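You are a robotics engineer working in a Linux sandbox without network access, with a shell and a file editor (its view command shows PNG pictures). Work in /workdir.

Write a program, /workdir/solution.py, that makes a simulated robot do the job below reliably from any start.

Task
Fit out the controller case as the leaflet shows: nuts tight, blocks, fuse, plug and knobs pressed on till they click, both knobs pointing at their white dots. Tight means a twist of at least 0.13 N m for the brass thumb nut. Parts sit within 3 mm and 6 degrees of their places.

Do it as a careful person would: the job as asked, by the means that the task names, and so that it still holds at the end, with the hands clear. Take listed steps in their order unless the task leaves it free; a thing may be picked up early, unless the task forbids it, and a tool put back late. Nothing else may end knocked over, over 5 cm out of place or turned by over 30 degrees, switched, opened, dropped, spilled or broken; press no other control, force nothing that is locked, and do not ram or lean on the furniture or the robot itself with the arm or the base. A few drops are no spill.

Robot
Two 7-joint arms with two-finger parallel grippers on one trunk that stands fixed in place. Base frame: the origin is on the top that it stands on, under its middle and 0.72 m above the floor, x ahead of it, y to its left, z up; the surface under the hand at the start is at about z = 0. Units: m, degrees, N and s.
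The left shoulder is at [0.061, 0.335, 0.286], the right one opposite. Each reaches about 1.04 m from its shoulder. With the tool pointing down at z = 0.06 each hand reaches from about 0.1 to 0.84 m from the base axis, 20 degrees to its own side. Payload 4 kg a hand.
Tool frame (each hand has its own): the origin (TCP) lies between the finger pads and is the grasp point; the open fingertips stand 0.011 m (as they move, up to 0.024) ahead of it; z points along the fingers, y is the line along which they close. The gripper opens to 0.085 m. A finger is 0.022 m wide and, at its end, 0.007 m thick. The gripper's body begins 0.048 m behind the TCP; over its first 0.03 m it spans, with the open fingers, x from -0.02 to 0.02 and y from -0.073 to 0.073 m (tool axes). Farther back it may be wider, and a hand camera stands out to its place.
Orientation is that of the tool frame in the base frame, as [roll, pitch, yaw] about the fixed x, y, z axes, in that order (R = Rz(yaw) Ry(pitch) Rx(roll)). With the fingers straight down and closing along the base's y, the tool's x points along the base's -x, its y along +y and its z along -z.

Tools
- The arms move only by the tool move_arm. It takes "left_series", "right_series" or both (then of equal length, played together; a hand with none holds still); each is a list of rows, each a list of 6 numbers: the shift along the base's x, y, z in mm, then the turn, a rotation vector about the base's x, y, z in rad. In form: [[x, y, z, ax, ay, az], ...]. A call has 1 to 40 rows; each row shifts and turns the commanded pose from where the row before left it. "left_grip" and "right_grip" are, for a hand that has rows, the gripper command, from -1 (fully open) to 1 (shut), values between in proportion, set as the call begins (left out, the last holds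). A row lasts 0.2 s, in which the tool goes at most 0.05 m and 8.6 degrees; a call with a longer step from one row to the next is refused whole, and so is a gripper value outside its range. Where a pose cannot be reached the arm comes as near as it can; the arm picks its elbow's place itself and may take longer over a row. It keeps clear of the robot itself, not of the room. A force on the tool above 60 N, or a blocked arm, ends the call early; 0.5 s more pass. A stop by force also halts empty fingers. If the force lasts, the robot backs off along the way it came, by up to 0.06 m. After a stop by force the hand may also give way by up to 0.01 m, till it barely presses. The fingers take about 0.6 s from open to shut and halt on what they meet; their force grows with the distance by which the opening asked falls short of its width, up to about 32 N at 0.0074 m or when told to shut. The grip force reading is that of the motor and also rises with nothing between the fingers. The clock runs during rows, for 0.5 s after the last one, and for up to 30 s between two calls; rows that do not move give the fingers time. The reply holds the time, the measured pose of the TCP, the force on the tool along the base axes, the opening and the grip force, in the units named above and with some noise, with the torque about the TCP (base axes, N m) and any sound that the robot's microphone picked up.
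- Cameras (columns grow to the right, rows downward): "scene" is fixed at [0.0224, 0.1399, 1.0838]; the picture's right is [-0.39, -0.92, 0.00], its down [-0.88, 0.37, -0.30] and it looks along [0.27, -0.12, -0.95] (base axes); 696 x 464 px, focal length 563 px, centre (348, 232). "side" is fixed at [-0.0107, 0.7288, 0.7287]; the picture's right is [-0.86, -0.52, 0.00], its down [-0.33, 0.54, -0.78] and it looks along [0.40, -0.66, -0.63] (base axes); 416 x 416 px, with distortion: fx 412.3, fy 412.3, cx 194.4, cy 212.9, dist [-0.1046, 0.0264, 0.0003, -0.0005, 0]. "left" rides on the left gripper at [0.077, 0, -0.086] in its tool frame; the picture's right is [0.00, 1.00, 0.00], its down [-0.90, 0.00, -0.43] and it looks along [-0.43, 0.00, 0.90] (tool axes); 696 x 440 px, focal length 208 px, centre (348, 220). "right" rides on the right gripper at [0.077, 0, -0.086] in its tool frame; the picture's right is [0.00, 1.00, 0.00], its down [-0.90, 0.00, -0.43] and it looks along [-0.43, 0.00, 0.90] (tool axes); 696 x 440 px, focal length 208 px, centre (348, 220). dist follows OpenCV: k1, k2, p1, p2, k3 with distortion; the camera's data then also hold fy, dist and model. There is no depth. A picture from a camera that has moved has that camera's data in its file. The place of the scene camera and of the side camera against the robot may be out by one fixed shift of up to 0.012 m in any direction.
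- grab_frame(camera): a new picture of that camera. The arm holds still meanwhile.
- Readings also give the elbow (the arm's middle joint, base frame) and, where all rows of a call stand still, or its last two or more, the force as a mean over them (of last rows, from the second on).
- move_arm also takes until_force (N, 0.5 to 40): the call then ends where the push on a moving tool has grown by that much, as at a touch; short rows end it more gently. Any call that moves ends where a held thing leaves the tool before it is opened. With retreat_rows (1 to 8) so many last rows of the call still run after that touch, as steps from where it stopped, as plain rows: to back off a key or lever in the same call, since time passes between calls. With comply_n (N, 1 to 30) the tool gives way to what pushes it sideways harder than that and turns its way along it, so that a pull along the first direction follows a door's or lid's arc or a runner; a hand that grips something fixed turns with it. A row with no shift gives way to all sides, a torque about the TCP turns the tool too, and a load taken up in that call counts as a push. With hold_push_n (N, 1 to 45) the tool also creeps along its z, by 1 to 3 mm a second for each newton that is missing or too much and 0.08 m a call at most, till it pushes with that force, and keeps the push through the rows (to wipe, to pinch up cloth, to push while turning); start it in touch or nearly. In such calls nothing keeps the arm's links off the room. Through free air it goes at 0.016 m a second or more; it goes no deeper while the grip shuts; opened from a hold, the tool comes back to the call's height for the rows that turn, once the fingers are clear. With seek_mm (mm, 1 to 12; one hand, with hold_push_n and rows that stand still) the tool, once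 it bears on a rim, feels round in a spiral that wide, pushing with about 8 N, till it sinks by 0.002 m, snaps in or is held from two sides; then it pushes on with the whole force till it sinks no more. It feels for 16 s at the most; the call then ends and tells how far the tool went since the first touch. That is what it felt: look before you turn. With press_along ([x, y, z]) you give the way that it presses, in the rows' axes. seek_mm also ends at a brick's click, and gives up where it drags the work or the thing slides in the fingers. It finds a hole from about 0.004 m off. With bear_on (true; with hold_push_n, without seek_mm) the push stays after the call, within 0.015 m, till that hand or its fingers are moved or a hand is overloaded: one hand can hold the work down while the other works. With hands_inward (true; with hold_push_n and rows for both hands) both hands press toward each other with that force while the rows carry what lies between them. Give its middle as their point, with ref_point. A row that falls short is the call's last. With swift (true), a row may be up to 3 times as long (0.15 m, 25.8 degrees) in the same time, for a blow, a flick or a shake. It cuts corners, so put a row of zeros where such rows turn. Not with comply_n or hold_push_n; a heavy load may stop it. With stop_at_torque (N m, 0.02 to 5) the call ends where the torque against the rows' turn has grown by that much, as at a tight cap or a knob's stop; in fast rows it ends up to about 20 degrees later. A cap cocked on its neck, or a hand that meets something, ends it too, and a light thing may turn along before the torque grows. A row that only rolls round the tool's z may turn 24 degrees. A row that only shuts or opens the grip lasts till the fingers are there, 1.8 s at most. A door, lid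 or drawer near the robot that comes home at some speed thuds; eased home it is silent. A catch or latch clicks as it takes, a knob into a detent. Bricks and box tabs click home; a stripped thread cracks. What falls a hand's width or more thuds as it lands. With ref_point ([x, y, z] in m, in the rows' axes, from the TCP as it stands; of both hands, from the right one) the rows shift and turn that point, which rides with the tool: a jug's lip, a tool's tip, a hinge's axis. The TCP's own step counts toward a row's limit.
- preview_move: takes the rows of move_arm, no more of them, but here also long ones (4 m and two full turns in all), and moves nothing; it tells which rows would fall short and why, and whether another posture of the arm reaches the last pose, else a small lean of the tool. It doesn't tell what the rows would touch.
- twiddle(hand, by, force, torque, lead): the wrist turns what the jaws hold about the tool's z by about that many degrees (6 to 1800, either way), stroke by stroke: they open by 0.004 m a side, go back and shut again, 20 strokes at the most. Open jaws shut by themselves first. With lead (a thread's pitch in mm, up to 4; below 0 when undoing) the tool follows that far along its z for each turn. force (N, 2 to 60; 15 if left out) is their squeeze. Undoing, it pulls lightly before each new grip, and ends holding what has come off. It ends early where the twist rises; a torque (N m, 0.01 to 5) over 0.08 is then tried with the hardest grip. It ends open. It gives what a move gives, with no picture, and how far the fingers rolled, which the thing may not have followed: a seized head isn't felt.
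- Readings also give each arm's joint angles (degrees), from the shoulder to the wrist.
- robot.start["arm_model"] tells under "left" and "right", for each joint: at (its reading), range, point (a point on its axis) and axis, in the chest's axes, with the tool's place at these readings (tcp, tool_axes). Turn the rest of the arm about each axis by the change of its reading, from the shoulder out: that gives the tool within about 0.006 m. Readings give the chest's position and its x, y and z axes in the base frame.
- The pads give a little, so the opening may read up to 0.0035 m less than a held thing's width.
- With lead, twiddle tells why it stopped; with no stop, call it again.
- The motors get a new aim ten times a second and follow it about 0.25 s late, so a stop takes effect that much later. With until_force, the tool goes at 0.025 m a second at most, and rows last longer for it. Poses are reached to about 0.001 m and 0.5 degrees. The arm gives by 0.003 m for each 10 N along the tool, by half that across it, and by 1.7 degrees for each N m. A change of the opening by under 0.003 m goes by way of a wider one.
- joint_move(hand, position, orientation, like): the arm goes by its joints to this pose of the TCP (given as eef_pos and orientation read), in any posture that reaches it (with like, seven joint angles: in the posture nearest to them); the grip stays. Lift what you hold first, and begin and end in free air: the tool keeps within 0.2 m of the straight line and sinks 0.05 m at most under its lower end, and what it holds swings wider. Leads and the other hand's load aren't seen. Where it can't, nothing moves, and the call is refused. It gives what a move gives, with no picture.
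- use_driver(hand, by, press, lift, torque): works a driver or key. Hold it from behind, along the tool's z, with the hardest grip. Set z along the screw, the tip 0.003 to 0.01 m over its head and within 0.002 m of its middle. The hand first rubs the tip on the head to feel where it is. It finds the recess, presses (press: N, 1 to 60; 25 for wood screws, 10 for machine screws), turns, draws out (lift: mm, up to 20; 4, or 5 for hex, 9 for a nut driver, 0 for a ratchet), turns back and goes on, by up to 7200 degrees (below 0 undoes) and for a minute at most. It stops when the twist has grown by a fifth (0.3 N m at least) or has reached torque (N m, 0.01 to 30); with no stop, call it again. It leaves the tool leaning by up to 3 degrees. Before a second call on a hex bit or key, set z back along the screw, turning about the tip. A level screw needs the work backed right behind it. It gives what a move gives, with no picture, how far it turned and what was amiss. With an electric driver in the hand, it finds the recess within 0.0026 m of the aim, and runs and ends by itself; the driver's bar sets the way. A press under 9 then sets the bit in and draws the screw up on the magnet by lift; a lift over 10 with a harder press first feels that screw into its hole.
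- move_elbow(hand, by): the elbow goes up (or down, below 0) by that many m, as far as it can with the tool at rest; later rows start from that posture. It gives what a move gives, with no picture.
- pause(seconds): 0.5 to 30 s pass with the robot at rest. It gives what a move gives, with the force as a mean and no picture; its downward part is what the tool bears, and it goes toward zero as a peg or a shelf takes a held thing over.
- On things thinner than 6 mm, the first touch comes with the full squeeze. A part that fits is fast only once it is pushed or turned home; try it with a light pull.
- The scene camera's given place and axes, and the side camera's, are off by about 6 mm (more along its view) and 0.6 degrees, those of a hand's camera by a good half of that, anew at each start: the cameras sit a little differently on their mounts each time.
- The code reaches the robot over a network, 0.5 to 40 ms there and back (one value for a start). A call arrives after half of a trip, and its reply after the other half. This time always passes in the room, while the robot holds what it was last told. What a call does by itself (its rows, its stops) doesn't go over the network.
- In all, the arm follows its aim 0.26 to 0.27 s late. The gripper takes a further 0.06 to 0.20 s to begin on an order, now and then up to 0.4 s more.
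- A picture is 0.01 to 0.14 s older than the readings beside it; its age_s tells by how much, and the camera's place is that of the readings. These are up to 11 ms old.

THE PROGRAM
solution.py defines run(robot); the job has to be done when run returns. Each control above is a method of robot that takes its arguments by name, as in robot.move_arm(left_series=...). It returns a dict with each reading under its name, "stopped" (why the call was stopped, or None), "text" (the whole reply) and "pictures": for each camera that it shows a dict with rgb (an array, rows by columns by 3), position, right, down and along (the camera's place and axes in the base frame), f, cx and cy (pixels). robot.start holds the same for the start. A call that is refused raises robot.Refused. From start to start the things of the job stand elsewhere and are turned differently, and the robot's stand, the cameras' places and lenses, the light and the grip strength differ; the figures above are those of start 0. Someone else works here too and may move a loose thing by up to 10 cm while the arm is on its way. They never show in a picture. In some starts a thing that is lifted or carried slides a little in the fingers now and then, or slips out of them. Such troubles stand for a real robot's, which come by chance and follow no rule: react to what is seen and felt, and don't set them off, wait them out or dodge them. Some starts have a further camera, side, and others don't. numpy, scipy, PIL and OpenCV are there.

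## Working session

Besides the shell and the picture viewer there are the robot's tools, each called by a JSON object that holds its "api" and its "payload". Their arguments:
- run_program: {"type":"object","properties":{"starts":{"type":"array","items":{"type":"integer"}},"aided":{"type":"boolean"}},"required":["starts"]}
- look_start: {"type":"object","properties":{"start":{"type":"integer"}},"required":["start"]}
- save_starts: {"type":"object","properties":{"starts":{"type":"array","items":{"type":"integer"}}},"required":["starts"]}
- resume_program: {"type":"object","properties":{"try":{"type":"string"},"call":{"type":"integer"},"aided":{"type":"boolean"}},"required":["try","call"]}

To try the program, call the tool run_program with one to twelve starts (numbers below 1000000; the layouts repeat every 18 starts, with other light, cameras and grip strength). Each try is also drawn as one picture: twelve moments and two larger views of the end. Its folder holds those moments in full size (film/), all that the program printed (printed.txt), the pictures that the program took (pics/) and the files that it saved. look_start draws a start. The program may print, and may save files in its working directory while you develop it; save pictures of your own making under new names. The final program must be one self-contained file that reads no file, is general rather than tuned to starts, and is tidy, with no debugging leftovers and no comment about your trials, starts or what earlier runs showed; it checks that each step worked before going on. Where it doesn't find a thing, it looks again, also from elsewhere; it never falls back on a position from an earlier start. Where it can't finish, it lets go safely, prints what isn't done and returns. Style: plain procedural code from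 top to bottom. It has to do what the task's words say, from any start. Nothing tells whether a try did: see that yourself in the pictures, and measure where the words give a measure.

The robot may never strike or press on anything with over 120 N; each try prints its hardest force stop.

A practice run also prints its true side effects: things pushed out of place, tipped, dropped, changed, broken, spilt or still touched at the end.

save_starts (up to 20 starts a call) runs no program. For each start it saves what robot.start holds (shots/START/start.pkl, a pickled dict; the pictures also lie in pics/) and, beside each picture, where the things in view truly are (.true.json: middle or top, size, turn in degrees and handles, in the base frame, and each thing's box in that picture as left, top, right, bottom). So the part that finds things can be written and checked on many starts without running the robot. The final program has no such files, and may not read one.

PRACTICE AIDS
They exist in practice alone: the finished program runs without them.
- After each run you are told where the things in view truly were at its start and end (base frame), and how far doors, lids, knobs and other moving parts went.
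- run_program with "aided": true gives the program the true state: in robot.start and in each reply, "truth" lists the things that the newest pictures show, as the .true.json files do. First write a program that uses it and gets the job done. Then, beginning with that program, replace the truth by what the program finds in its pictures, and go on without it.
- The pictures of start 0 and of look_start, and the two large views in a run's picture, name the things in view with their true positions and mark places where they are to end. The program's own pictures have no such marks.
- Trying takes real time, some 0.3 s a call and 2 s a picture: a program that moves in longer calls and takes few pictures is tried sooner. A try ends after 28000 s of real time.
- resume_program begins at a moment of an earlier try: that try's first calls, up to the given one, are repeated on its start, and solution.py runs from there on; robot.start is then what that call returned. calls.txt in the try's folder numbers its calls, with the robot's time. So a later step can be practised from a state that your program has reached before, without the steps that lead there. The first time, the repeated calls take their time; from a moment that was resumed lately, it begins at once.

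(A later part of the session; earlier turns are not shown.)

```bash
cd /workdir && sed -n 1,420p src/e_job.py
```

```text
# ---------------------------------------------------------------- choosing grasps

def upright(T):
    return T[2, 2] > 0.9


def lean_of(T):
    return np.degrees(np.arccos(np.clip(-T[2, 2], -1, 1)))


def height_of(kind, T):
    up = np.abs(T[2, :3])
    if kind in ROUND:
        up = np.array([norm(up[:2]), 0, up[2]])
    return min(up @ SIZE[kind], 17.6 if kind == "nut" else np.inf)


def spans(thing, firm):
    """Where the fingers can close on a thing: heading, width, offset along its side, and skew.

    A firm grasp is square and in the middle. The plug is pinched beside its lead, if not with the lead between.
    """
    R, size = thing.T[:3, :3], SIZE[thing.kind]
    if thing.kind in ROUND and abs(R[2, 2]) > 0.9:
        return [(across, size[0], 0, 0) for across in range(0, 360, 15)]
    loose = not firm and thing.kind not in ROUND + ("board",)
    offsets = [(0, -8, 8) if loose else (0,)] * 2 + [() if firm else (0,)]
    if thing.kind == "plug":
        offsets[0] = (-14, 14) if loose else ()
    if thing.kind == "board":
        offsets[1:] = (), ()
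    return [(heading(R[:, i]) + flip + skew, size[i], offset, abs(skew)) for i in range(3) if abs(R[2, i]) < 0.5
            for flip in (0, 180) for offset in offsets[i] for skew in ((0, -15, 15) if loose else (0,))]


def room(hand, T, gap, boxes):
    """The clearance at a low tool pose and at hover height over it; below zero if it won't do."""
    low, balls = solve(hand, T), gripper(gap)
    high = None if low is None else solve(hand, at_height(T, HOVER))
    if high is None or np.abs(high - low).max() > 45 or apply(T, balls[:, :3])[:, 2].min() < 1.5:
        return -1.0
    return min(clearance(hand, q, balls, boxes) for q in (low, high))


def under_lead(balls):
    """Whether any of the balls would lift the lead on its way up; where it lies on the bench it can't be caught."""
    d = S.lead[S.lead[:, 2] > 15, None] - balls[:, :3]
    return ((norm(d[..., :2], axis=2) < balls[:, 3] + 5) & (d[..., 2] > -balls[:, 3] - 2)).any()


def grasps(thing, leans, firm):
    """The ways in which the hands can take a thing where it lies, the handiest first; more at random after troubles."""
    height, ways = height_of(thing.kind, thing.T), []
    body = np.vstack([carried(thing.T @ np.diag([k, k, k, 1]), outline(thing.kind)) for k in (0.3, 1)])
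    tips = 12 if thing.kind == "board" else np.clip(height - 11, 3, 8) if upright(thing.T) else 2.5
    for hand in S.hands:
        boxes = obstacles(hand, thing)
        for (across, width, offset, skew), lean in itertools.product(spans(thing, firm), leans):
            c, s = np.cos(np.radians(lean)), np.sin(np.radians(lean))
            middle = flat(*thing.T[:2, 3], across - 90, thing.T[2, 3] - height / 2 + tips + 9 * c + 11 * abs(s))
            for back in (0, 3, 6, 9) if lean and not upright(thing.T) else (0,):
                T = middle @ shift(offset - back * np.sign(s)) @ turn("y", -lean) @ DOWN @ shift(z=-15)
                for spare in (20, 12) if skew else (20, 12, 7):
                    free = room(hand, T, width + spare, boxes)
                    if free > 1 + spare / 5:
                        swept = np.vstack([body, carried(T, gripper(width + spare)), carried(T, gripper(width))])
                        cost = SNAG * (thing.kind != "plug" and under_lead(swept)) + 10 * (back + abs(offset) + skew)
                        cost += 4 * abs(lean) + 6 * (20 - spare) - 6 * min(free, 10) + 40 * (hand != S.working)
                        cost += np.abs(solve(hand, T) - joints(hand)).max() / 4 + np.random.uniform(0, 40 * S.troubles)
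                        ways.append(SimpleNamespace(hand=hand, take=T, width=width, gap=width + spare, boxes=boxes,
                                                    grasp=gripped(thing, T), cost=cost,
                                                    slack=(6 if firm else 12) if skew or thing.kind == "plug" else 1.5))
                        break
    return sorted(ways, key=lambda way: way.cost)


def gripped(thing, tool):
    """The thing's pose in the tool frame, once the fingers have centred and squared it."""
    H = inv(tool) @ thing.T
    H[1, 3] = 0
    axis = H[:3, np.abs(H[1, :3]).argmax()]
    if thing.kind in ROUND and abs(H[1, 2]) < 0.7:
        axis = np.array([0, 1, 0]) - H[1, 2] * H[:3, 2]
    square = Rotation.align_vectors([[0, np.sign(axis[1]), 0]], [axis])[0]
    H[:3, :3] = square.as_matrix() @ H[:3, :3]
    return H


def bearing(p):
    """The direction in which a place lies from the switch, against the case's x."""
    return (heading(apply(inv(S.case), (*p[:2], 0)) - SWITCH) + 90) % 360 - 90


def bend(plug):
    """How far the plug is turned away from the line of its lead; the lead's last bit tells which way round."""
    R = inv(S.case) @ plug.T
    angle = wrap(heading((R[0, 0] + R[1, 1], R[1, 0] - R[0, 1])) - bearing(plug.T[:3, 3]))
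    near = apply(inv(plug.T), S.lead[norm(S.lead - plug.T[:3, 3], axis=1) < 40])
    return angle - 360 * np.sign(angle) * (abs(angle) > 110 and near[:, 1].sum() * angle < 0)


def turned(way, put):
    """How far the hand turns about the vertical between taking and putting, counting whole turns."""
    path = [links(way.hand, q)[2] for q in np.linspace(solve(way.hand, way.take), solve(way.hand, put), 12)]
    return sum(wrap(heading(b[:2, 1]) - heading(a[:2, 1])) for a, b in zip(path, path[1:]))


def fitting_plan(thing, seats):
    """Cost, way and seat for bringing a thing straight to one of the seats, without winding up the lead."""
    plans, plug = [], thing.kind == "plug"
    for leans in ((0,), (15, -15, 30, -30), (45, -45), (58, -58, 68, -68))[:3 + plug]:
        for way, seat in itertools.product(grasps(thing, leans, True)[:60], seats):
            put = seat @ inv(way.grasp)
            free = room(way.hand, put, way.width + 8, way.boxes) if lean_of(put) <= STEEPEST[thing.kind] else -1
            if free < 1.5 or plug and abs(bearing(thing.T[:3, 3]) + bend(thing) + turned(way, put)) > 150 + 50 * S.troubles:
                continue
            start, end = (SIDE[way.hand] * solve(way.hand, T)[6] for T in (way.take, put))
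            cost = way.cost + 4 * lean_of(put) - 6 * min(free, 8) + abs(end - start) / 4
            if thing.kind != "nut" or -150 < end < -95:
                plans.append((cost, way, seat))
        if any(cost < 300 for cost, _, _ in plans):
            break
    return min(plans, key=lambda plan: plan[0], default=NO_PLAN)


def swung_lead(plug, spot):
    """Where the lead may lie once the plug has been moved round the switch to this spot."""
    switch = apply(S.case, SWITCH)
    swing = shift(*switch) @ turn("z", bearing(spot) - bearing(plug.T[:3, 3])) @ shift(*-switch)
    return np.vstack([apply(swing, S.lead), np.linspace(switch, (*spot[:2], 13), 40)])


def free_spots(thing):
    """Bare places on the bench, well apart, where a thing can be set down; the handiest first.

    The plug, which its lead easily tips over, goes no farther than it takes to get the lead off the other parts.
    """
    boxes, need = obstacles(S.working, thing), 140 if thing.kind == "board" else 45
    others = [(other.T[:2, 3], 25) for other in S.things if other is not thing]
    others += [(p[:2], 4) for colour, places in S.hints.items() for p in places[:3 * (colour != "white")]]
    taken = np.vstack([S.clutter] + [p for p, _ in others] + [p[:2] for p in S.hints.get("white", [])[:2]])

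    def cost(p):
        if thing.kind != "plug":
            return norm(p - S.case[:3, 3]) + norm(p - thing.T[:3, 3]) / 2
        lead = swung_lead(thing, p)[:, :2]
        return norm(p - thing.T[:3, 3]) + sum(weight * max(0, 50 - norm(lead - q, axis=1).min()) for q, weight in others)

    local = grid(np.arange(-200, 161, 20), np.arange(-400, 341, 20), [5])
    local = local[np.abs(local[:, 1]) > 125 + need]
    if thing.kind == "plug":
        radius = np.clip(norm((thing.T[:3, 3] - apply(S.case, SWITCH))[:2]), 190, 240)
        local = np.vstack([circle(radius + more, 72, 5)[4:34] for more in (0, 20, -25)]) + np.r_[SWITCH[:2], 0]
    spots = []
    for p in sorted(apply(S.case, local), key=cost):
        if len(spots) == 12 or any(norm(p[:2] - spot) < 40 for spot in spots):
            continue
        bare = min(distance(np.r_[p, 0][None], boxes), norm(taken - p[:2], axis=1).min()) > need
        if bare and (thing.kind == "plug" or norm(S.lead[:, :2] - p[:2], axis=1).min(initial=np.inf) > need):
            spots.append(p[:2])
    return spots


def awkwardness(kind, T):
    """How far a part that lies so is from upright, from 0 to 2; the plug is hardest to right from its end."""
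    return 1 - T[2, 2] - 0.35 * abs(T[2, 0]) * (kind == "plug")


def landing(thing, grasp, spot, yaw):
    """The least awkward pose in which the wrist can set down a thing so held."""
    side = 0 if abs(grasp[1, 2]) > 0.7 else 2
    leans = wrap(heading((-grasp[2, side], -grasp[0, side])) + 90 * np.arange(4))
    T = min((turn("z", yaw) @ turn("y", -lean) @ DOWN @ grasp for lean in leans if abs(lean) < 50),
            key=lambda T: awkwardness(thing.kind, T))
    T[:3, 3] = *spot, height_of(thing.kind, T) / 2
    return T


def movings(thing, leans):
    """The ways to take a thing so that it can be set down again, one of each sort, with the awkwardness then left."""
    ways = {}
    for way in grasps(thing, leans, False):
        goal = landing(thing, way.grasp, (0, 0), 0)
        way.left = awkwardness(thing.kind, goal)
        if carried(goal @ inv(way.grasp), gripper(0))[:, 2].min() > 1.5:
            ways.setdefault((way.hand, round(way.take[2, 0], 1), heading(way.take[:2, 1]) // 40), way)
    return list(ways.values())


def promising(thing, T, seats):
    """Whether a thing lying at this pose could be brought to one of the seats or, if it isn't upright, nearer to that."""
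    there, thing.T = thing.T, T
    if upright(T):
        good = fitting_plan(thing, seats) is not NO_PLAN
    else:
        good = any(way.left < awkwardness(thing.kind, T) - 0.3 for way in movings(thing, (45, -45)))
    thing.T = there
    return good


def staging_plan(thing, seats):
    """Cost, way and goal for moving a thing to a free spot; a promising one, if seats are given."""
    ways, useless, plug = movings(thing, (0, 15, -15, 30, -30, 45, -45)), set(), thing.kind == "plug"
    for way in ways:
        way.cost += 700 * way.left * (bool(seats) or not plug)
    pairs = itertools.product(sorted(ways, key=lambda way: way.cost)[:80], enumerate(free_spots(thing)))
    for way, (i, spot) in sorted(pairs, key=lambda pair: pair[0].cost + 25 * pair[1][0]):
        swing = plug * (bearing(spot) - bearing(thing.T[:3, 3]))
        for spin in (0, 45, -45, 90, -90, 135, -135, 180):
            goal = landing(thing, way.grasp, spot, heading(way.take[:2, 1]) - 90 + swing + spin)
            put, case = goal @ inv(way.grasp), (i, spin if plug or not upright(goal) else 0, round(way.left, 1))
            if case in useless or room(way.hand, put, way.width + 10, way.boxes) < 5:
                continue
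            twist = turned(way, put) - swing if plug else 0
            if abs(twist) > (140 if seats else 20) + 40 * S.troubles or abs(twist) > 20 and abs(twist + bend(thing)) > 150:
                continue
            if not seats or promising(thing, goal, seats):
                return way.cost, way, goal
            useless.add(case)
    return NO_PLAN


def neighbour(thing):
    """The loose part next to a thing, just looked at, or None."""
    near = [other for other in S.things if other is not thing and apart(other, thing) < 70]
    other = min(near, key=lambda other: apart(other, thing), default=None)
    return other and inspect(other.T[:3, 3], other.kind)


# ---------------------------------------------------------------- taking and setting down

def sink(hand, depth, force):
    """Go straight down, or till something pushes back."""
    slide(hand, (0, 0, -depth), step=3.0, until_force=force)


def confirm(hand, thing):
    """Take a last look at a thing from just above it."""
    view = take_picture(hand)
    seen = polish(thing.kind, thing.T, [view], (1.5, 1.5, 0, 0, 0, 3))
    if seen.quality < 0.6 * thing.quality or apart(seen, thing) > 3:
        raise Trouble(f"the {thing.kind} isn't where it was")
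    thing.T = pointing(seen.T, view)[0] if thing.kind == "knob" and upright(seen.T) else seen.T


def pick(thing, way):
    """Take the thing this way and lift it."""
    hand = way.hand
    take_turn(hand)
    grip(hand, way.gap)
    travel(hand, at_height(way.take, HOVER))
    step_to(hand, shift(z=45) @ way.take)
    before = thing.T
    confirm(hand, thing)
    spin = heading((thing.T @ inv(before))[:2, 0])
    if thing.kind in ROUND and abs(before[2, 2]) > 0.9:
        if thing.kind == "knob" and upright(before) and abs(spin) > 15:
            raise Trouble("the knob points elsewhere than it seemed to")
        spin = 0
    take = flat(*thing.T[:2, 3], spin) @ shift(*-before[:2, 3]) @ way.take
    step_to(hand, shift(z=28) @ take)
    sink(hand, 28, 5)
    if norm(where(hand)[:3, 3] - take[:3, 3]) > 4.5:
        raise Trouble(f"the fingers met something beside the {thing.kind}")
    grip(hand, 0)
    if not -max(2, way.slack - 4) < opening(hand) - way.width < way.slack:
        grip(hand, way.gap)
        raise Trouble(f"the fingers didn't close on the {thing.kind} alone")
    thing.grasp, thing.gap, S.held = gripped(thing, where(hand)), opening(hand), thing
    if slide(hand, (0, 0, 20), step=4.0, until_force=12):
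        let_go(hand, thing)
        raise Trouble(f"the {thing.kind} doesn't come free")
    S.clutter = S.clutter[norm(S.clutter - thing.T[:2, 3], axis=1) > (150 if thing.kind == "board" else 32)]
    rise(hand)


def check_hold(hand, thing):
    """See whether the held thing has slid; a small slide, which shows across the line of sight, is allowed for."""
    tool = where(hand)
    seen = polish(thing.kind, tool @ thing.grasp, [take_picture(hand)], (1.5, 0, 1.5, 0, 2.5, 0), tool)
    now, sight = inv(tool) @ seen.T, thing.grasp[:3, 3] - LENS
    across = np.cross((0, -1, 0), sight) / norm(sight)
    slid = across @ (now - thing.grasp)[:3, 3] / (across @ -tool[2, :3])
    tipped = np.degrees(Rotation.from_matrix((now @ inv(thing.grasp))[:3, :3]).magnitude())
    if seen.quality < 0.45 or abs(slid) > 5 or tipped > (15 if thing.kind == "nut" else 7):
        raise Trouble(f"the {thing.kind} has shifted in the fingers")
    if abs(slid) > 1.5:
        thing.grasp = shift(*-slid * tool[2, :3]) @ thing.grasp


def bring(hand, thing, goal, above):
    """Carry the held thing to a height over its goal."""
    travel(hand, at_height(goal @ inv(thing.grasp), HOVER), thing)
    step_to(hand, shift(z=above) @ goal @ inv(thing.grasp))


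def let_go(hand, thing):
    thing.T, S.held = where(hand) @ thing.grasp, None
    grip(hand, thing.gap + 9)
    slide(hand, (0, 0, 30), step=8.0)
    rise(hand)


def set_down(hand, thing, goal):
    bring(hand, thing, goal, 16)
    sink(hand, 22, 3)
    if thing.kind == "plug":
        S.lead = swung_lead(thing, goal[:3, 3])
    let_go(hand, thing)


def recover():
    """After a mishap: raise the hand, and put down what it holds."""
    hand, thing = S.working, S.held
    S.aim[hand] = where(hand)
    rise(hand)
    if thing is not None:
        boxes, now = obstacles(hand, thing), heading(where(hand)[:2, 1]) - 90
        for spot, yaw in itertools.product(free_spots(thing), (0, 45, -45, 90, -90, 135, -135, 180)):
            goal = landing(thing, thing.grasp, spot, now + yaw)
            put = goal @ inv(thing.grasp)
            if room(hand, shift(z=8) @ put, thing.gap + 10, boxes) > 5:
                return set_down(hand, thing, goal)
        raise Trouble(f"there is no room to put the {thing.kind} down")


# ---------------------------------------------------------------- fitting

def over_seat(hand, thing, seat):
    return (where(hand) @ thing.grasp)[2, 3] - seat[2, 3]


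def offer(hand, thing, seat):
    """Hold the part a little over its seat, allowing for how it sits in the fingers."""
    above = 20 if thing.kind in ("board", "knob") else 16
    bring(hand, thing, seat, above + 10)
    check_hold(hand, thing)
    step_to(hand, shift(z=above) @ seat @ inv(thing.grasp))
    S.clicked = False


def grip_again(hand, thing, T):
    """Close the fingers on a part that sits on the board at this pose, as they held it before."""
    take_turn(hand)
    rise(hand)
    grip(hand, thing.gap + 9)
    travel(hand, at_height(T @ inv(thing.grasp), HOVER))
    step_to(hand, shift(z=22) @ T @ inv(thing.grasp))
    sink(hand, 22, 5)
    grip(hand, 0)
    if abs(opening(hand) - thing.gap) > 4 or over_seat(hand, thing, T) > 5:
        grip(hand, thing.gap + 9)
        raise Trouble(f"the fingers didn't get the {thing.kind} again")


def feel_in(hand, force, reach):
    """Feel round for the hole, and push the held part into it."""
    down = {} if lean_of(where(hand)) < 3 else {"press_along": [0, 0, -1]}
    rows(hand, [np.zeros(6)] * 2, hold_push_n=force, seek_mm=reach, **down)


def lay_board(hand, thing, seat):
    sink(hand, 26, 7)
    if over_seat(hand, thing, seat) > 3:
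        feel_in(hand, 7, 4)
    if over_seat(hand, thing, seat) > 4:
        raise Trouble("the board doesn't go over the studs")
    let_go(hand, thing)


def twist_withstood(hand):
    """The most twist that the gripped nut withstands while the fingers turn on slowly over its facets."""
    twists = [0]
    roll(hand, 120, 3, stop_at_torque=0.25)
    while len(twists) < 25 and max(twists) < 0.2:
        roll(hand, 3, 3)
        twists.append(S.reply[hand + "_torque"][2])
    return max(twists)


def tighten(hand, home):
    """Run a started nut down stroke by stroke from this tool pose, and twist it tight."""
    seated, twists = False, []
    for _ in range(22):
        grip(hand, 25)
        roll(hand, 20 - (heading(home[:2, 1]) - heading(where(hand)[:2, 1]) + 20) % 360, 14)
        if twists and (twists[-1] > TIGHT + 0.04 or sum(twist >= TIGHT for twist in twists) > 2):
            return
        slide(hand, (home - S.aim[hand])[:3, 3])
        grip(hand, 0)
        if opening(hand) < 12:
            grip(hand, 25)
            raise Trouble("the nut is gone from its stud")
        if seated:
            twists.append(twist_withstood(hand))
            seated = twists[-1] > TIGHT / 2
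        else:
            seated = roll(hand, min(280, 160 - SIDE[hand] * joints(hand)[6]), 14, stop_at_torque=0.1)
    grip(hand, 25)
    raise Failure("a nut didn't come tight")


def screw_on(hand, thing, seat):
    """Set a nut on its stud, turn it till the thread holds against a pull, and tighten it."""
    sink(hand, max(over_seat(hand, thing, seat), 1), 3)
    if over_seat(hand, thing, seat) > 6:
        feel_in(hand, 5, 3)
    T = where(hand) @ thing.grasp
    if norm(T[:2, 3] - seat[:2, 3]) > 3:
        raise Trouble("the nut came down beside its stud")
    home = flat(*(T + seat)[:2, 3] / 2, heading(where(hand)[:2, 1]) - 90, seat[2, 3] + 22) @ DOWN
    rows(hand, [[0, 0, 0, 0, 0, -np.radians(8)]] * 30, hold_push_n=4, stop_at_torque=0.2,
         ref_point=((T - where(hand))[:3, 3] / 1000).tolist())
    if slide(hand, (0, 0, 6), step=1.0, until_force=4) is None:
        raise Trouble("the nut's thread didn't take")
    thing.T, S.held = seat, None
    tighten(hand, home)
    rise(hand)
```

```bash
cd /workdir && sed -n 420,530p src/e_job.py && cat src/f_main.py src/d_where.py src/c_look.py && cat tmp/devlog.py
```

```text
    rise(hand)


def press_on(hand, thing, seat):
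    """Press a block, the fuse, a knob or the plug on till it clicks."""
    sink(hand, over_seat(hand, thing, seat) + 7, 12)
    if not S.clicked:
        slide(hand, (0, 0, 3))
        feel_in(hand, 16, 3)
    if not S.clicked:
        raise Trouble(f"the {thing.kind} didn't click home")
    slide(hand, (0, 0, -3))
    let_go(hand, thing)


def set_pointer(hand, thing, seat):
    """Look at a fitted knob from its dot's side, and turn it till it points there."""
    eyes = apply(seat, grid((-75, -95), (-12, 0, 12), (155, 180)))
    for _ in range(6):
        view = look(seat[:3, 3], eyes, [hand]) or look(seat[:3, 3], eyes, S.hands)
        if view is None:
            break
        T, match = pointing(polish("knob", seat, [view], (1, 1, 0, 0, 0, 0)).T, view)
        error = heading((inv(seat) @ T)[:2, 0])
        if match < 0.75:
            break
        if abs(error) < 3:
            return
        grip_again(hand, thing, shift(z=1) @ seat)
        rows(hand, [[0, 0, 0, 0, 0, -np.radians(np.clip(error, -30, 30)) / 6]] * 6,
             ref_point=((seat - where(hand))[:3, 3] / 1000).tolist())
        grip(hand, 24)
        slide(hand, (0, 0, 25), step=8.0)
        rise(hand)
    raise Trouble("the knob doesn't point at its dot")


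def height_seen(thing, seat, count):
    """How far over its seat a part shows in so many views, noting just where it is; infinite if it isn't there."""
    views = look_around(seat[:3, 3], (260,) if thing.kind == "board" else (230,), count)
    if not views:
        return np.inf
    spread = (1, 1, 1.5, 0, 0, 0 if thing.kind in ROUND else 1)
    seen = best_of([polish(thing.kind, shift(z=z) @ seat, views, spread) for z in (0, 5)])
    off = inv(seat) @ seen.T
    if seen.quality < 0.75 or norm(off[:2, 3]) > 2.5 or abs(heading(off[:2, 0])) > 5:
        return np.inf
    thing.T = seen.T
    return abs(off[2, 3])


def check_seat(thing, seat):
    if all(height_seen(thing, seat, count) > 2.3 for count in (3 if thing.kind == "board" else 2, 3)):
        raise Trouble(f"the {thing.kind} doesn't sit right")


def fetch(kind, seats):
    """Hold a part of this kind over a seat, and give hand, part and seat; or only move it, or what hinders it."""
    thing = locate(kind)
    (cost, way, goal), direct = fitting_plan(thing, seats), True
    if cost > SNAG / 2:
        staging = staging_plan(thing, seats)
        if staging[0] < cost - SNAG / 2:
            (cost, way, goal), direct = staging, False
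    if way is None or cost > SNAG / 2 and S.cleared < 3:
        S.cleared += 1
        thing = locate("plug") if way else neighbour(thing) or thing
        (_, way, goal), direct = staging_plan(thing, []), False
    if way is None:
        raise Trouble(f"no hand can take the {kind} where it lies")
    pick(thing, way)
    if not direct:
        set_down(way.hand, thing, goal)
        return None
    offer(way.hand, thing, goal)
    return way.hand, thing, goal


def fit(kind, seat):
    """Fetch a part of this kind and fasten it at its seat; after a trouble, go on from where the part is then."""
    yaws = {"nut": range(0, 360, 15), "block4": (0, 180), "block3": (0, 180), "fuse": (0, 180)}.get(kind, (0,))
    S.troubles = S.cleared = 0
    offered = None
    for _ in range(20):
        try:
            left_there = offered and kind != "board" and S.held is None
            recover()
            if left_there and height_seen(thing, goal, 3) < 10:
                grip_again(hand, thing, shift(*(thing.T - goal)[:3, 3]) @ goal)
                S.held = thing
            else:
                offered = None
                offered = fetch(kind, [seat @ turn("z", yaw) for yaw in yaws])
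            if offered:
                hand, thing, goal = offered
                {"board": lay_board, "nut": screw_on}.get(kind, press_on)(hand, thing, goal)
                if kind == "knob":
                    set_pointer(hand, thing, goal)
                check_seat(thing, goal)
                S.things = [other for other in S.things if other is not thing]
                S.fitted.append(thing)
                return
        except Trouble as trouble:
            print(f"{kind}: {trouble}")
            S.troubles += 1
    raise Failure(f"the {kind} couldn't be fitted")


# ---------------------------------------------------------------- the job

def run(robot):
    vars(S).update(robot=robot, reply=robot.start, clicked=False, working=None, held=None, case=None, leaflet=None,
                   things=[], fitted=[], lead=np.zeros((0, 3)), wood={},
                   mount={name: np.eye(4) for name in (None, *SIDE)})
    S.aim = {hand: where(hand) for hand in SIDE}
    S.rest = {hand: joints(hand) for hand in SIDE}
    try:
        survey(BENCH, find_case())
        board = S.case @ shift(*BOARD_SEAT)
        fit("board", board @ shift(*SINK))
        for kind, place in STEPS:
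            if kind != "nut" and S.fitted[-1].kind == "nut":
                check_seat(S.fitted[0], board @ shift(*SINK))
                board = S.fitted[0].T @ inv(shift(*SINK))
            fit(kind, board @ shift(*place))
        print("The case is fitted out.")
    except Exception as failure:
        steps = ["board"] + [kind for kind, _ in STEPS]
        print(f"Stopped because {failure}. Not fitted: {', '.join(steps[len(S.fitted):])}.")
    for step in ([recover] if S.held else []) + [lambda: park("left"), lambda: park("right")]:
        try:
            step()
        except Exception as trouble:
            print(f"Clearing away: {trouble}.")


# ---------------------------------------------------------------- finding the work

def case_views(hand):
    """Views of the case from three heights, with the wrist turned both ways."""
    take_turn(hand)
    middle, yaw = apply(S.case, (0, 0, RIM)), heading(S.case[:2, 0])
    first = min((1, -1), key=lambda s: vantage(hand, [apply(S.case, (0, -20 * s, 290))], middle, [yaw + 90 * s])[0])
    eyes = [(-60, -40, 400), (0, -20, 290), (0, -45, 226)]
    views = [look(middle, [apply(S.case, (x, y * s, z))], [hand], [yaw + 90 * s])
             for s, order in ((first, eyes), (-first, eyes[::-1])) for x, y, z in order]
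    return [view for view in views if view]


def find_case():
    """Find the case, and calibrate on it the camera of each hand that reaches it."""
    views = [view_of(S.robot.start["pictures"][name], name if name in SIDE else None) for name in ("scene", *SIDE)]
    for y in (0, -300, 300, -150, 150):
        S.case = guess_case(views)
        views = []
        if S.case is not None:
            S.rest = {hand: rest_posture(hand) for hand in SIDE}
            near = [hand for hand in SIDE if norm((S.case[:3, 3] - shoulder(hand))[:2]) < 800]
            shots = {hand: case_views(hand) for hand in near}
            S.hands = [hand for hand in near if len(shots[hand]) > 3]
            views = [view for hand in S.hands for view in shots[hand]]
            case = guess_case(views[1::3]) if views else None
            case = None if case is None else calibrate(views, case)
            if case is not None:
                S.case = case
                for hand in S.hands:
                    learn_wood(shots[hand])
                return views[::3]
        S.mount.update(left=np.eye(4), right=np.eye(4))
        S.hands = list(SIDE)
        views += look_around(np.array([400.0, y, RIM]), (450,), 2)
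        views.append(view_of(S.robot.grab_frame(camera="scene")["pictures"]["scene"]))
    raise Failure("the case wasn't found")


def survey(spots, views):
    """Look over the bench at these places round the case, and note where parts may lie."""
    views += [view for spot in spots for view in look_around(apply(S.case, (*spot, 0)), (340,), 1)]
    if not views:
        raise Trouble("the bench can't be looked over")
    if not S.fitted:
        board = SimpleNamespace(kind="board", T=guess_board(views, S.case[:3, 3], 700, 3) @ shift(*SINK), quality=0)
        S.things = [board] + [thing for thing in S.things if thing.kind != "board"]
    if S.leaflet is None:
        S.leaflet = fit_leaflet(views)
    S.clutter = clutter(views)
    trace_lead(views, apply(S.case, (-90, 150, 0)), 200, 3, 0.5)
    S.hints = {colour: list(places[:6]) for colour, places in zip(COLOURS, blobs(views, S.case[:3, 3], 540, COLOURS))}


def inspect(p, kind):
    """Look closely at a place and bring what is known of it up to date; gives the part of this kind there, or None."""
    views = look_around(p, (290,) if kind == "board" else (215, 280), 3)
    if len(views) < 2:
        found = []
    elif kind == "board":
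        found = [board for board in [fit_board(views, p)] if board.quality > 0.8]
    else:
        found = recognise(views, p, kind)
        trace_lead(views, p, 50, 2, 0.75)
    S.hints = {colour: [q for q in places if norm((q - p)[:2]) > 30] for colour, places in S.hints.items()}
    S.things = found + [thing for thing in S.things if norm(thing.T[:2, 3] - p[:2]) > 40
                        and all(apart(thing, other) > 13 for other in found)]
    there = [thing for thing in found if thing.kind == kind and norm(thing.T[:2, 3] - p[:2]) < 40]
    return best_of(there) if there else None


def locate(kind):
    """A loose part of this kind, just looked at from all sides."""
    for _ in range(4):
        for _ in range(8):
            known = sorted((thing for thing in S.things if thing.kind == kind),
                           key=lambda thing: norm((thing.T - where(S.working))[:2, 3]) - 300 * min(thing.quality, 1))
            places = [thing.T[:3, 3] for thing in known] + S.hints.get(PAINT[kind][0], [])
            thing = inspect(places[0], kind) if places else None
            if thing is not None:
                return thing
        survey(BENCH + [(-60, 0), (60, 0), (120, -230), (-100, 380)], [])
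    raise Failure(f"no {kind} is to be seen")


# ---------------------------------------------------------------- taking pictures

LENS = np.array([77.0, 0.0, -86.0])


def take_picture(hand):
    """A view from this hand's camera, once the arm has settled."""
    act("pause", seconds=0.5)
    return view_of(S.robot.grab_frame(camera=hand)["pictures"][hand], hand)


def in_sight(eye, target, boxes):
    ray = np.linspace(target + (0, 0, 12), eye, 50)[3:]
    return distance(np.c_[ray, np.zeros(len(ray))], boxes) > 0


def vantage(hand, eyes, target, yaws):
    """The cost and pose of the handiest way to see the target with the camera at one of the eyes."""
    boxes, balls, now = obstacles(hand), gripper(85), joints(hand)
    options = []
    for eye in eyes:
        if target[2] < 50 and not in_sight(eye, target, boxes):
            continue
        for yaw, lean in itertools.product(yaws, (0, 20, 40, -20)):
            T = turn("z", yaw) @ turn("y", -lean) @ DOWN
            T[:3, 3] = eye - T[:3, :3] @ LENS
            x, y, z = T[:3, :3].T @ (target - eye)
            if T[2, 3] > HOVER - 25 and -0.45 < x / z < 0.15 and abs(y) < 0.8 * z:
                q = solve(hand, T)
                if q is not None and abs(q[4]) < 70:
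                    options.append((np.abs(q - now).max() + abs(lean) + norm(target - eye) / 2, q, T))
    for cost, q, T in sorted(options, key=lambda option: option[0]):
        if clearance(hand, q, balls, boxes) > 15 and any(routes(hand, now, q, balls, boxes)):
            return cost + 70 * (hand != S.working), T
    return np.inf, None


def look(target, eyes, hands, yaws=range(0, 360, 30)):
    """A view of the target from one of the eyes, or None if no hand gets there."""
    (_, T), hand = min(((vantage(hand, eyes, target, yaws), hand) for hand in hands), key=lambda pair: pair[0][0])
    if T is None:
        return None
    try:
        take_turn(hand)
        rise(hand)
        travel(hand, T)
    except Trouble as trouble:
        print(f"looking: {trouble}")
        return None
    return take_picture(hand)


def look_around(target, heights, count):
    """Up to count views of the target from well different directions."""
    start = np.random.uniform(0, 45)
    eyes = np.vstack([apply(flat(*target[:2], start), circle(radius * height, 8, height))
                      for radius in (0.3, 0.55, 0.85) for height in heights])
    views = []
    while len(views) < count:
        view = look(target, eyes, [views[0].hand] if views else S.hands)
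        view = view or look(target, eyes, S.hands)
        if view is None:
            break
        views.append(view)
        rays, taken = eyes - target, camera(view)[:3, 3] - target
        eyes = eyes[rays @ taken < np.cos(np.radians(25)) * norm(rays, axis=1) * norm(taken)]
    return views


# ---- dev logging
import pickle,time,sys,traceback,builtins
KIND={'circuit board':'board','brass thumb nut':'nut','four-way terminal block':'block4','three-way terminal block':'block3','pointer knob':'knob','cube fuse':'fuse','switch plug':'plug'}
LOG=[];EV=[]
def ev(*a):
    EV.append(f"{S.reply['time_s']:.0f} "+' '.join(str(np.round(x,2).tolist()) if isinstance(x,(float,np.ndarray,np.floating)) else str(x) for x in a))
def print(*a):
    ev('PRINT',*a); builtins.print(f"{S.reply['time_s']:.0f}",*[str(x)[:90] for x in a])
_act=act
def act(name,**k):
    st=_act(name,**k); h=k.get('hand') or ('left' if 'left_series' in k else 'right')
    heard=[l for l in S.reply['text'].splitlines() if l.startswith('heard')]
    if st or heard or name=='twiddle' or 'hold_push_n' in k:
        ev('   ',name,{a:b for a,b in k.items() if 'series' not in a and a not in('position','orientation','like','hand','ref_point')},'->',str(st)[:60],heard,where(h)[:3,3].round(1),'F',np.array(S.reply[h+'_ft_force']),'gap',round(opening(h),1))
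    return st
def tlist(t): return [] if t is None else t['things'] if isinstance(t,dict) else t
def take_picture(hand):
    act('pause',seconds=0.5); r=S.robot.grab_frame(camera=hand); p=r['pictures'][hand]
    f=sys._getframe(1); names=[]
    while f: names.append(f.f_code.co_name); f=f.f_back
    tag=next((n for n in names if n in('case_views','survey','inspect','confirm','check_hold','check_seat','set_pointer','find_case')),'?')
    LOG.append(dict(tag={'case_views':'cal'}.get(tag,tag),t=S.reply['time_s'],cam=hand,pic={k:v for k,v in p.items() if k!='rgb'},truth=r.get('truth'),
        read={k:v for k,v in S.reply.items() if k not in('pictures','text','truth','arm_model')},held=None if S.held is None else (S.held.kind,S.held.grasp.copy(),S.held.gap),
        things=[(t.kind,t.T.copy(),t.quality) for t in S.things],fitted=[(t.kind,t.T.copy()) for t in S.fitted],lead=S.lead.copy()))
    with open('pics.pkl','ab') as fh: pickle.dump(cv2.imencode('.png',p['rgb'])[1],fh)
    return view_of(p,hand)
def vs(t):
    c=[x for e in LOG[-3:] for x in tlist(e.get('truth')) if KIND.get(x['name'])==t.kind][::-1]
    s=f"{t.kind}{t.T[:3,3].round().astype(int).tolist()} y{heading(t.T[:2,0]):.0f} t{np.degrees(np.arccos(np.clip(t.T[2,2],-1,1))):.0f} q{t.quality:.2f}"
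    if not c: return s
    p=apply(t.T,(-12*(t.kind=='board'),0,0)); x=min(c,key=lambda x:norm(np.array(x['centre'])*1000-p))
    d=p-np.array(x['centre'])*1000; dy=wrap(heading(t.T[:2,0])-x['yaw']-90)
    if t.kind in('block4','block3','fuse'): dy=wrap(2*dy)/2
    return s+f" (err {d.round(1).tolist()} {0 if t.kind=='nut' else dy:.0f} tilt {x['tilt']:.0f})"
_inspect=inspect
def inspect(p,kind):
    n=len(LOG); old=list(S.things); t=_inspect(p,kind)
    for e in LOG[n:]: e['group']=n; e['target']=p.copy(); e['tag']='side '+kind
    ev('inspect',kind,p.round(),f'#{n}+{len(LOG)-n}','->',t and vs(t),'| others:',[vs(o) for o in S.things if o is not t and not any(o is x for x in old) and ('err' not in vs(o) or o.quality<1)]); return t
_polish=polish
def polish(*a,**k):
    S.last=_polish(*a,**k); return S.last
def wrapped(name):
    f=globals()[name]
    def g(*a):
        t=[x for x in a if hasattr(x,'kind')][0]; T0=t.T if S.held is None else where(S.working)@t.grasp
        if name=='check_seat': T0=a[1]
        try: return f(*a)
        finally:
            F=where(S.working) if name=='check_hold' else np.eye(4); x=''
            if name=='check_hold': x=f"pitch {Rotation.from_matrix((inv(F)@S.last.T@inv(T0)@F)[:3,:3]).as_rotvec(degrees=True)[1]:.1f} believed "+vs(SimpleNamespace(kind=t.kind,T=F@t.grasp,quality=0)).split('(')[-1]
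            if name=='confirm' and t.kind=='knob': x='final '+vs(t).split('(')[-1]
            ev(name,f'#{len(LOG)-1}',S.working,f'lean {lean_of(where(S.working)):.0f}',vs(S.last),'moved',(F[:3,:3].T@(S.last.T-T0)[:3,3]).round(1),x)
    globals()[name]=g
for _n in('confirm','check_hold','check_seat'): wrapped(_n)
_pointing=pointing
def pointing(T,view):
    r=_pointing(T,view); ev('pointing',vs(SimpleNamespace(kind='knob',T=r[0],quality=r[1]))); return r
_survey=survey
def survey(spots,views):
    if 'case' not in LOG[0]: LOG[0].update(case=S.case,mount=dict(S.mount),hands=S.hands,rest=S.rest,wood=S.wood); ev('case',S.case[:2,3],heading(S.case[:2,0]),S.hands)
    _survey(spots,views); LOG[0]['leaflet']=S.leaflet; ev('survey',len(views),'leaflet',None if S.leaflet is None else S.leaflet[:2,3].round())
_staging=staging_plan
def staging_plan(thing,seats):
    r=_staging(thing,seats); ev('staging',thing.kind,r[1] and (round(r[0]),r[1].hand,round(lean_of(r[1].take)),r[2][:3,3].round().tolist(),round(float(r[2][2,2]),1),round(heading(r[2][:2,1])-90))); return r
_fp=fitting_plan
def fitting_plan(thing,seats):
    r=_fp(thing,seats)
    if sys._getframe(1).f_code.co_name=='advance' and r[0]>1000: ev('plan',r[0])
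    return r
_swing=swing
def swing(h,q):
    r=_swing(h,q)
    if not r: ev('REFUSED',joints(h).round(),q.round())
    return r
_tw=twist_withstood
def twist_withstood(hand):
    r=_tw(hand); ev('twist',r,S.reply[hand+'_grip_force'],joints(hand).round()); return r
_fitting=fit
def fit(kind,seat):
    ev('== fit',kind); open('ev.txt','w').write('\n'.join(EV)); _fitting(kind,seat)
_run=run
def run(robot):
    t0=time.time(); LOG.append(dict(tag='start',truth=robot.start.get('truth'),pics={n:dict(pic={k:v for k,v in p.items() if k!='rgb'},png=cv2.imencode('.png',p['rgb'])[1]) for n,p in robot.start['pictures'].items()},read={k:v for k,v in robot.start.items() if k not in('pictures','text','truth','arm_model')}))
    try: _run(robot)
    except Exception: EV.append(traceback.format_exc()); builtins.print(traceback.format_exc()[-400:])
    finally:
        pickle.dump(LOG,open('log.pkl','wb')); open('ev.txt','w').write('\n'.join(EV)); builtins.print('wall',round(time.time()-t0),'MB',__import__('resource').getrusage(0).ru_maxrss//1024)
```

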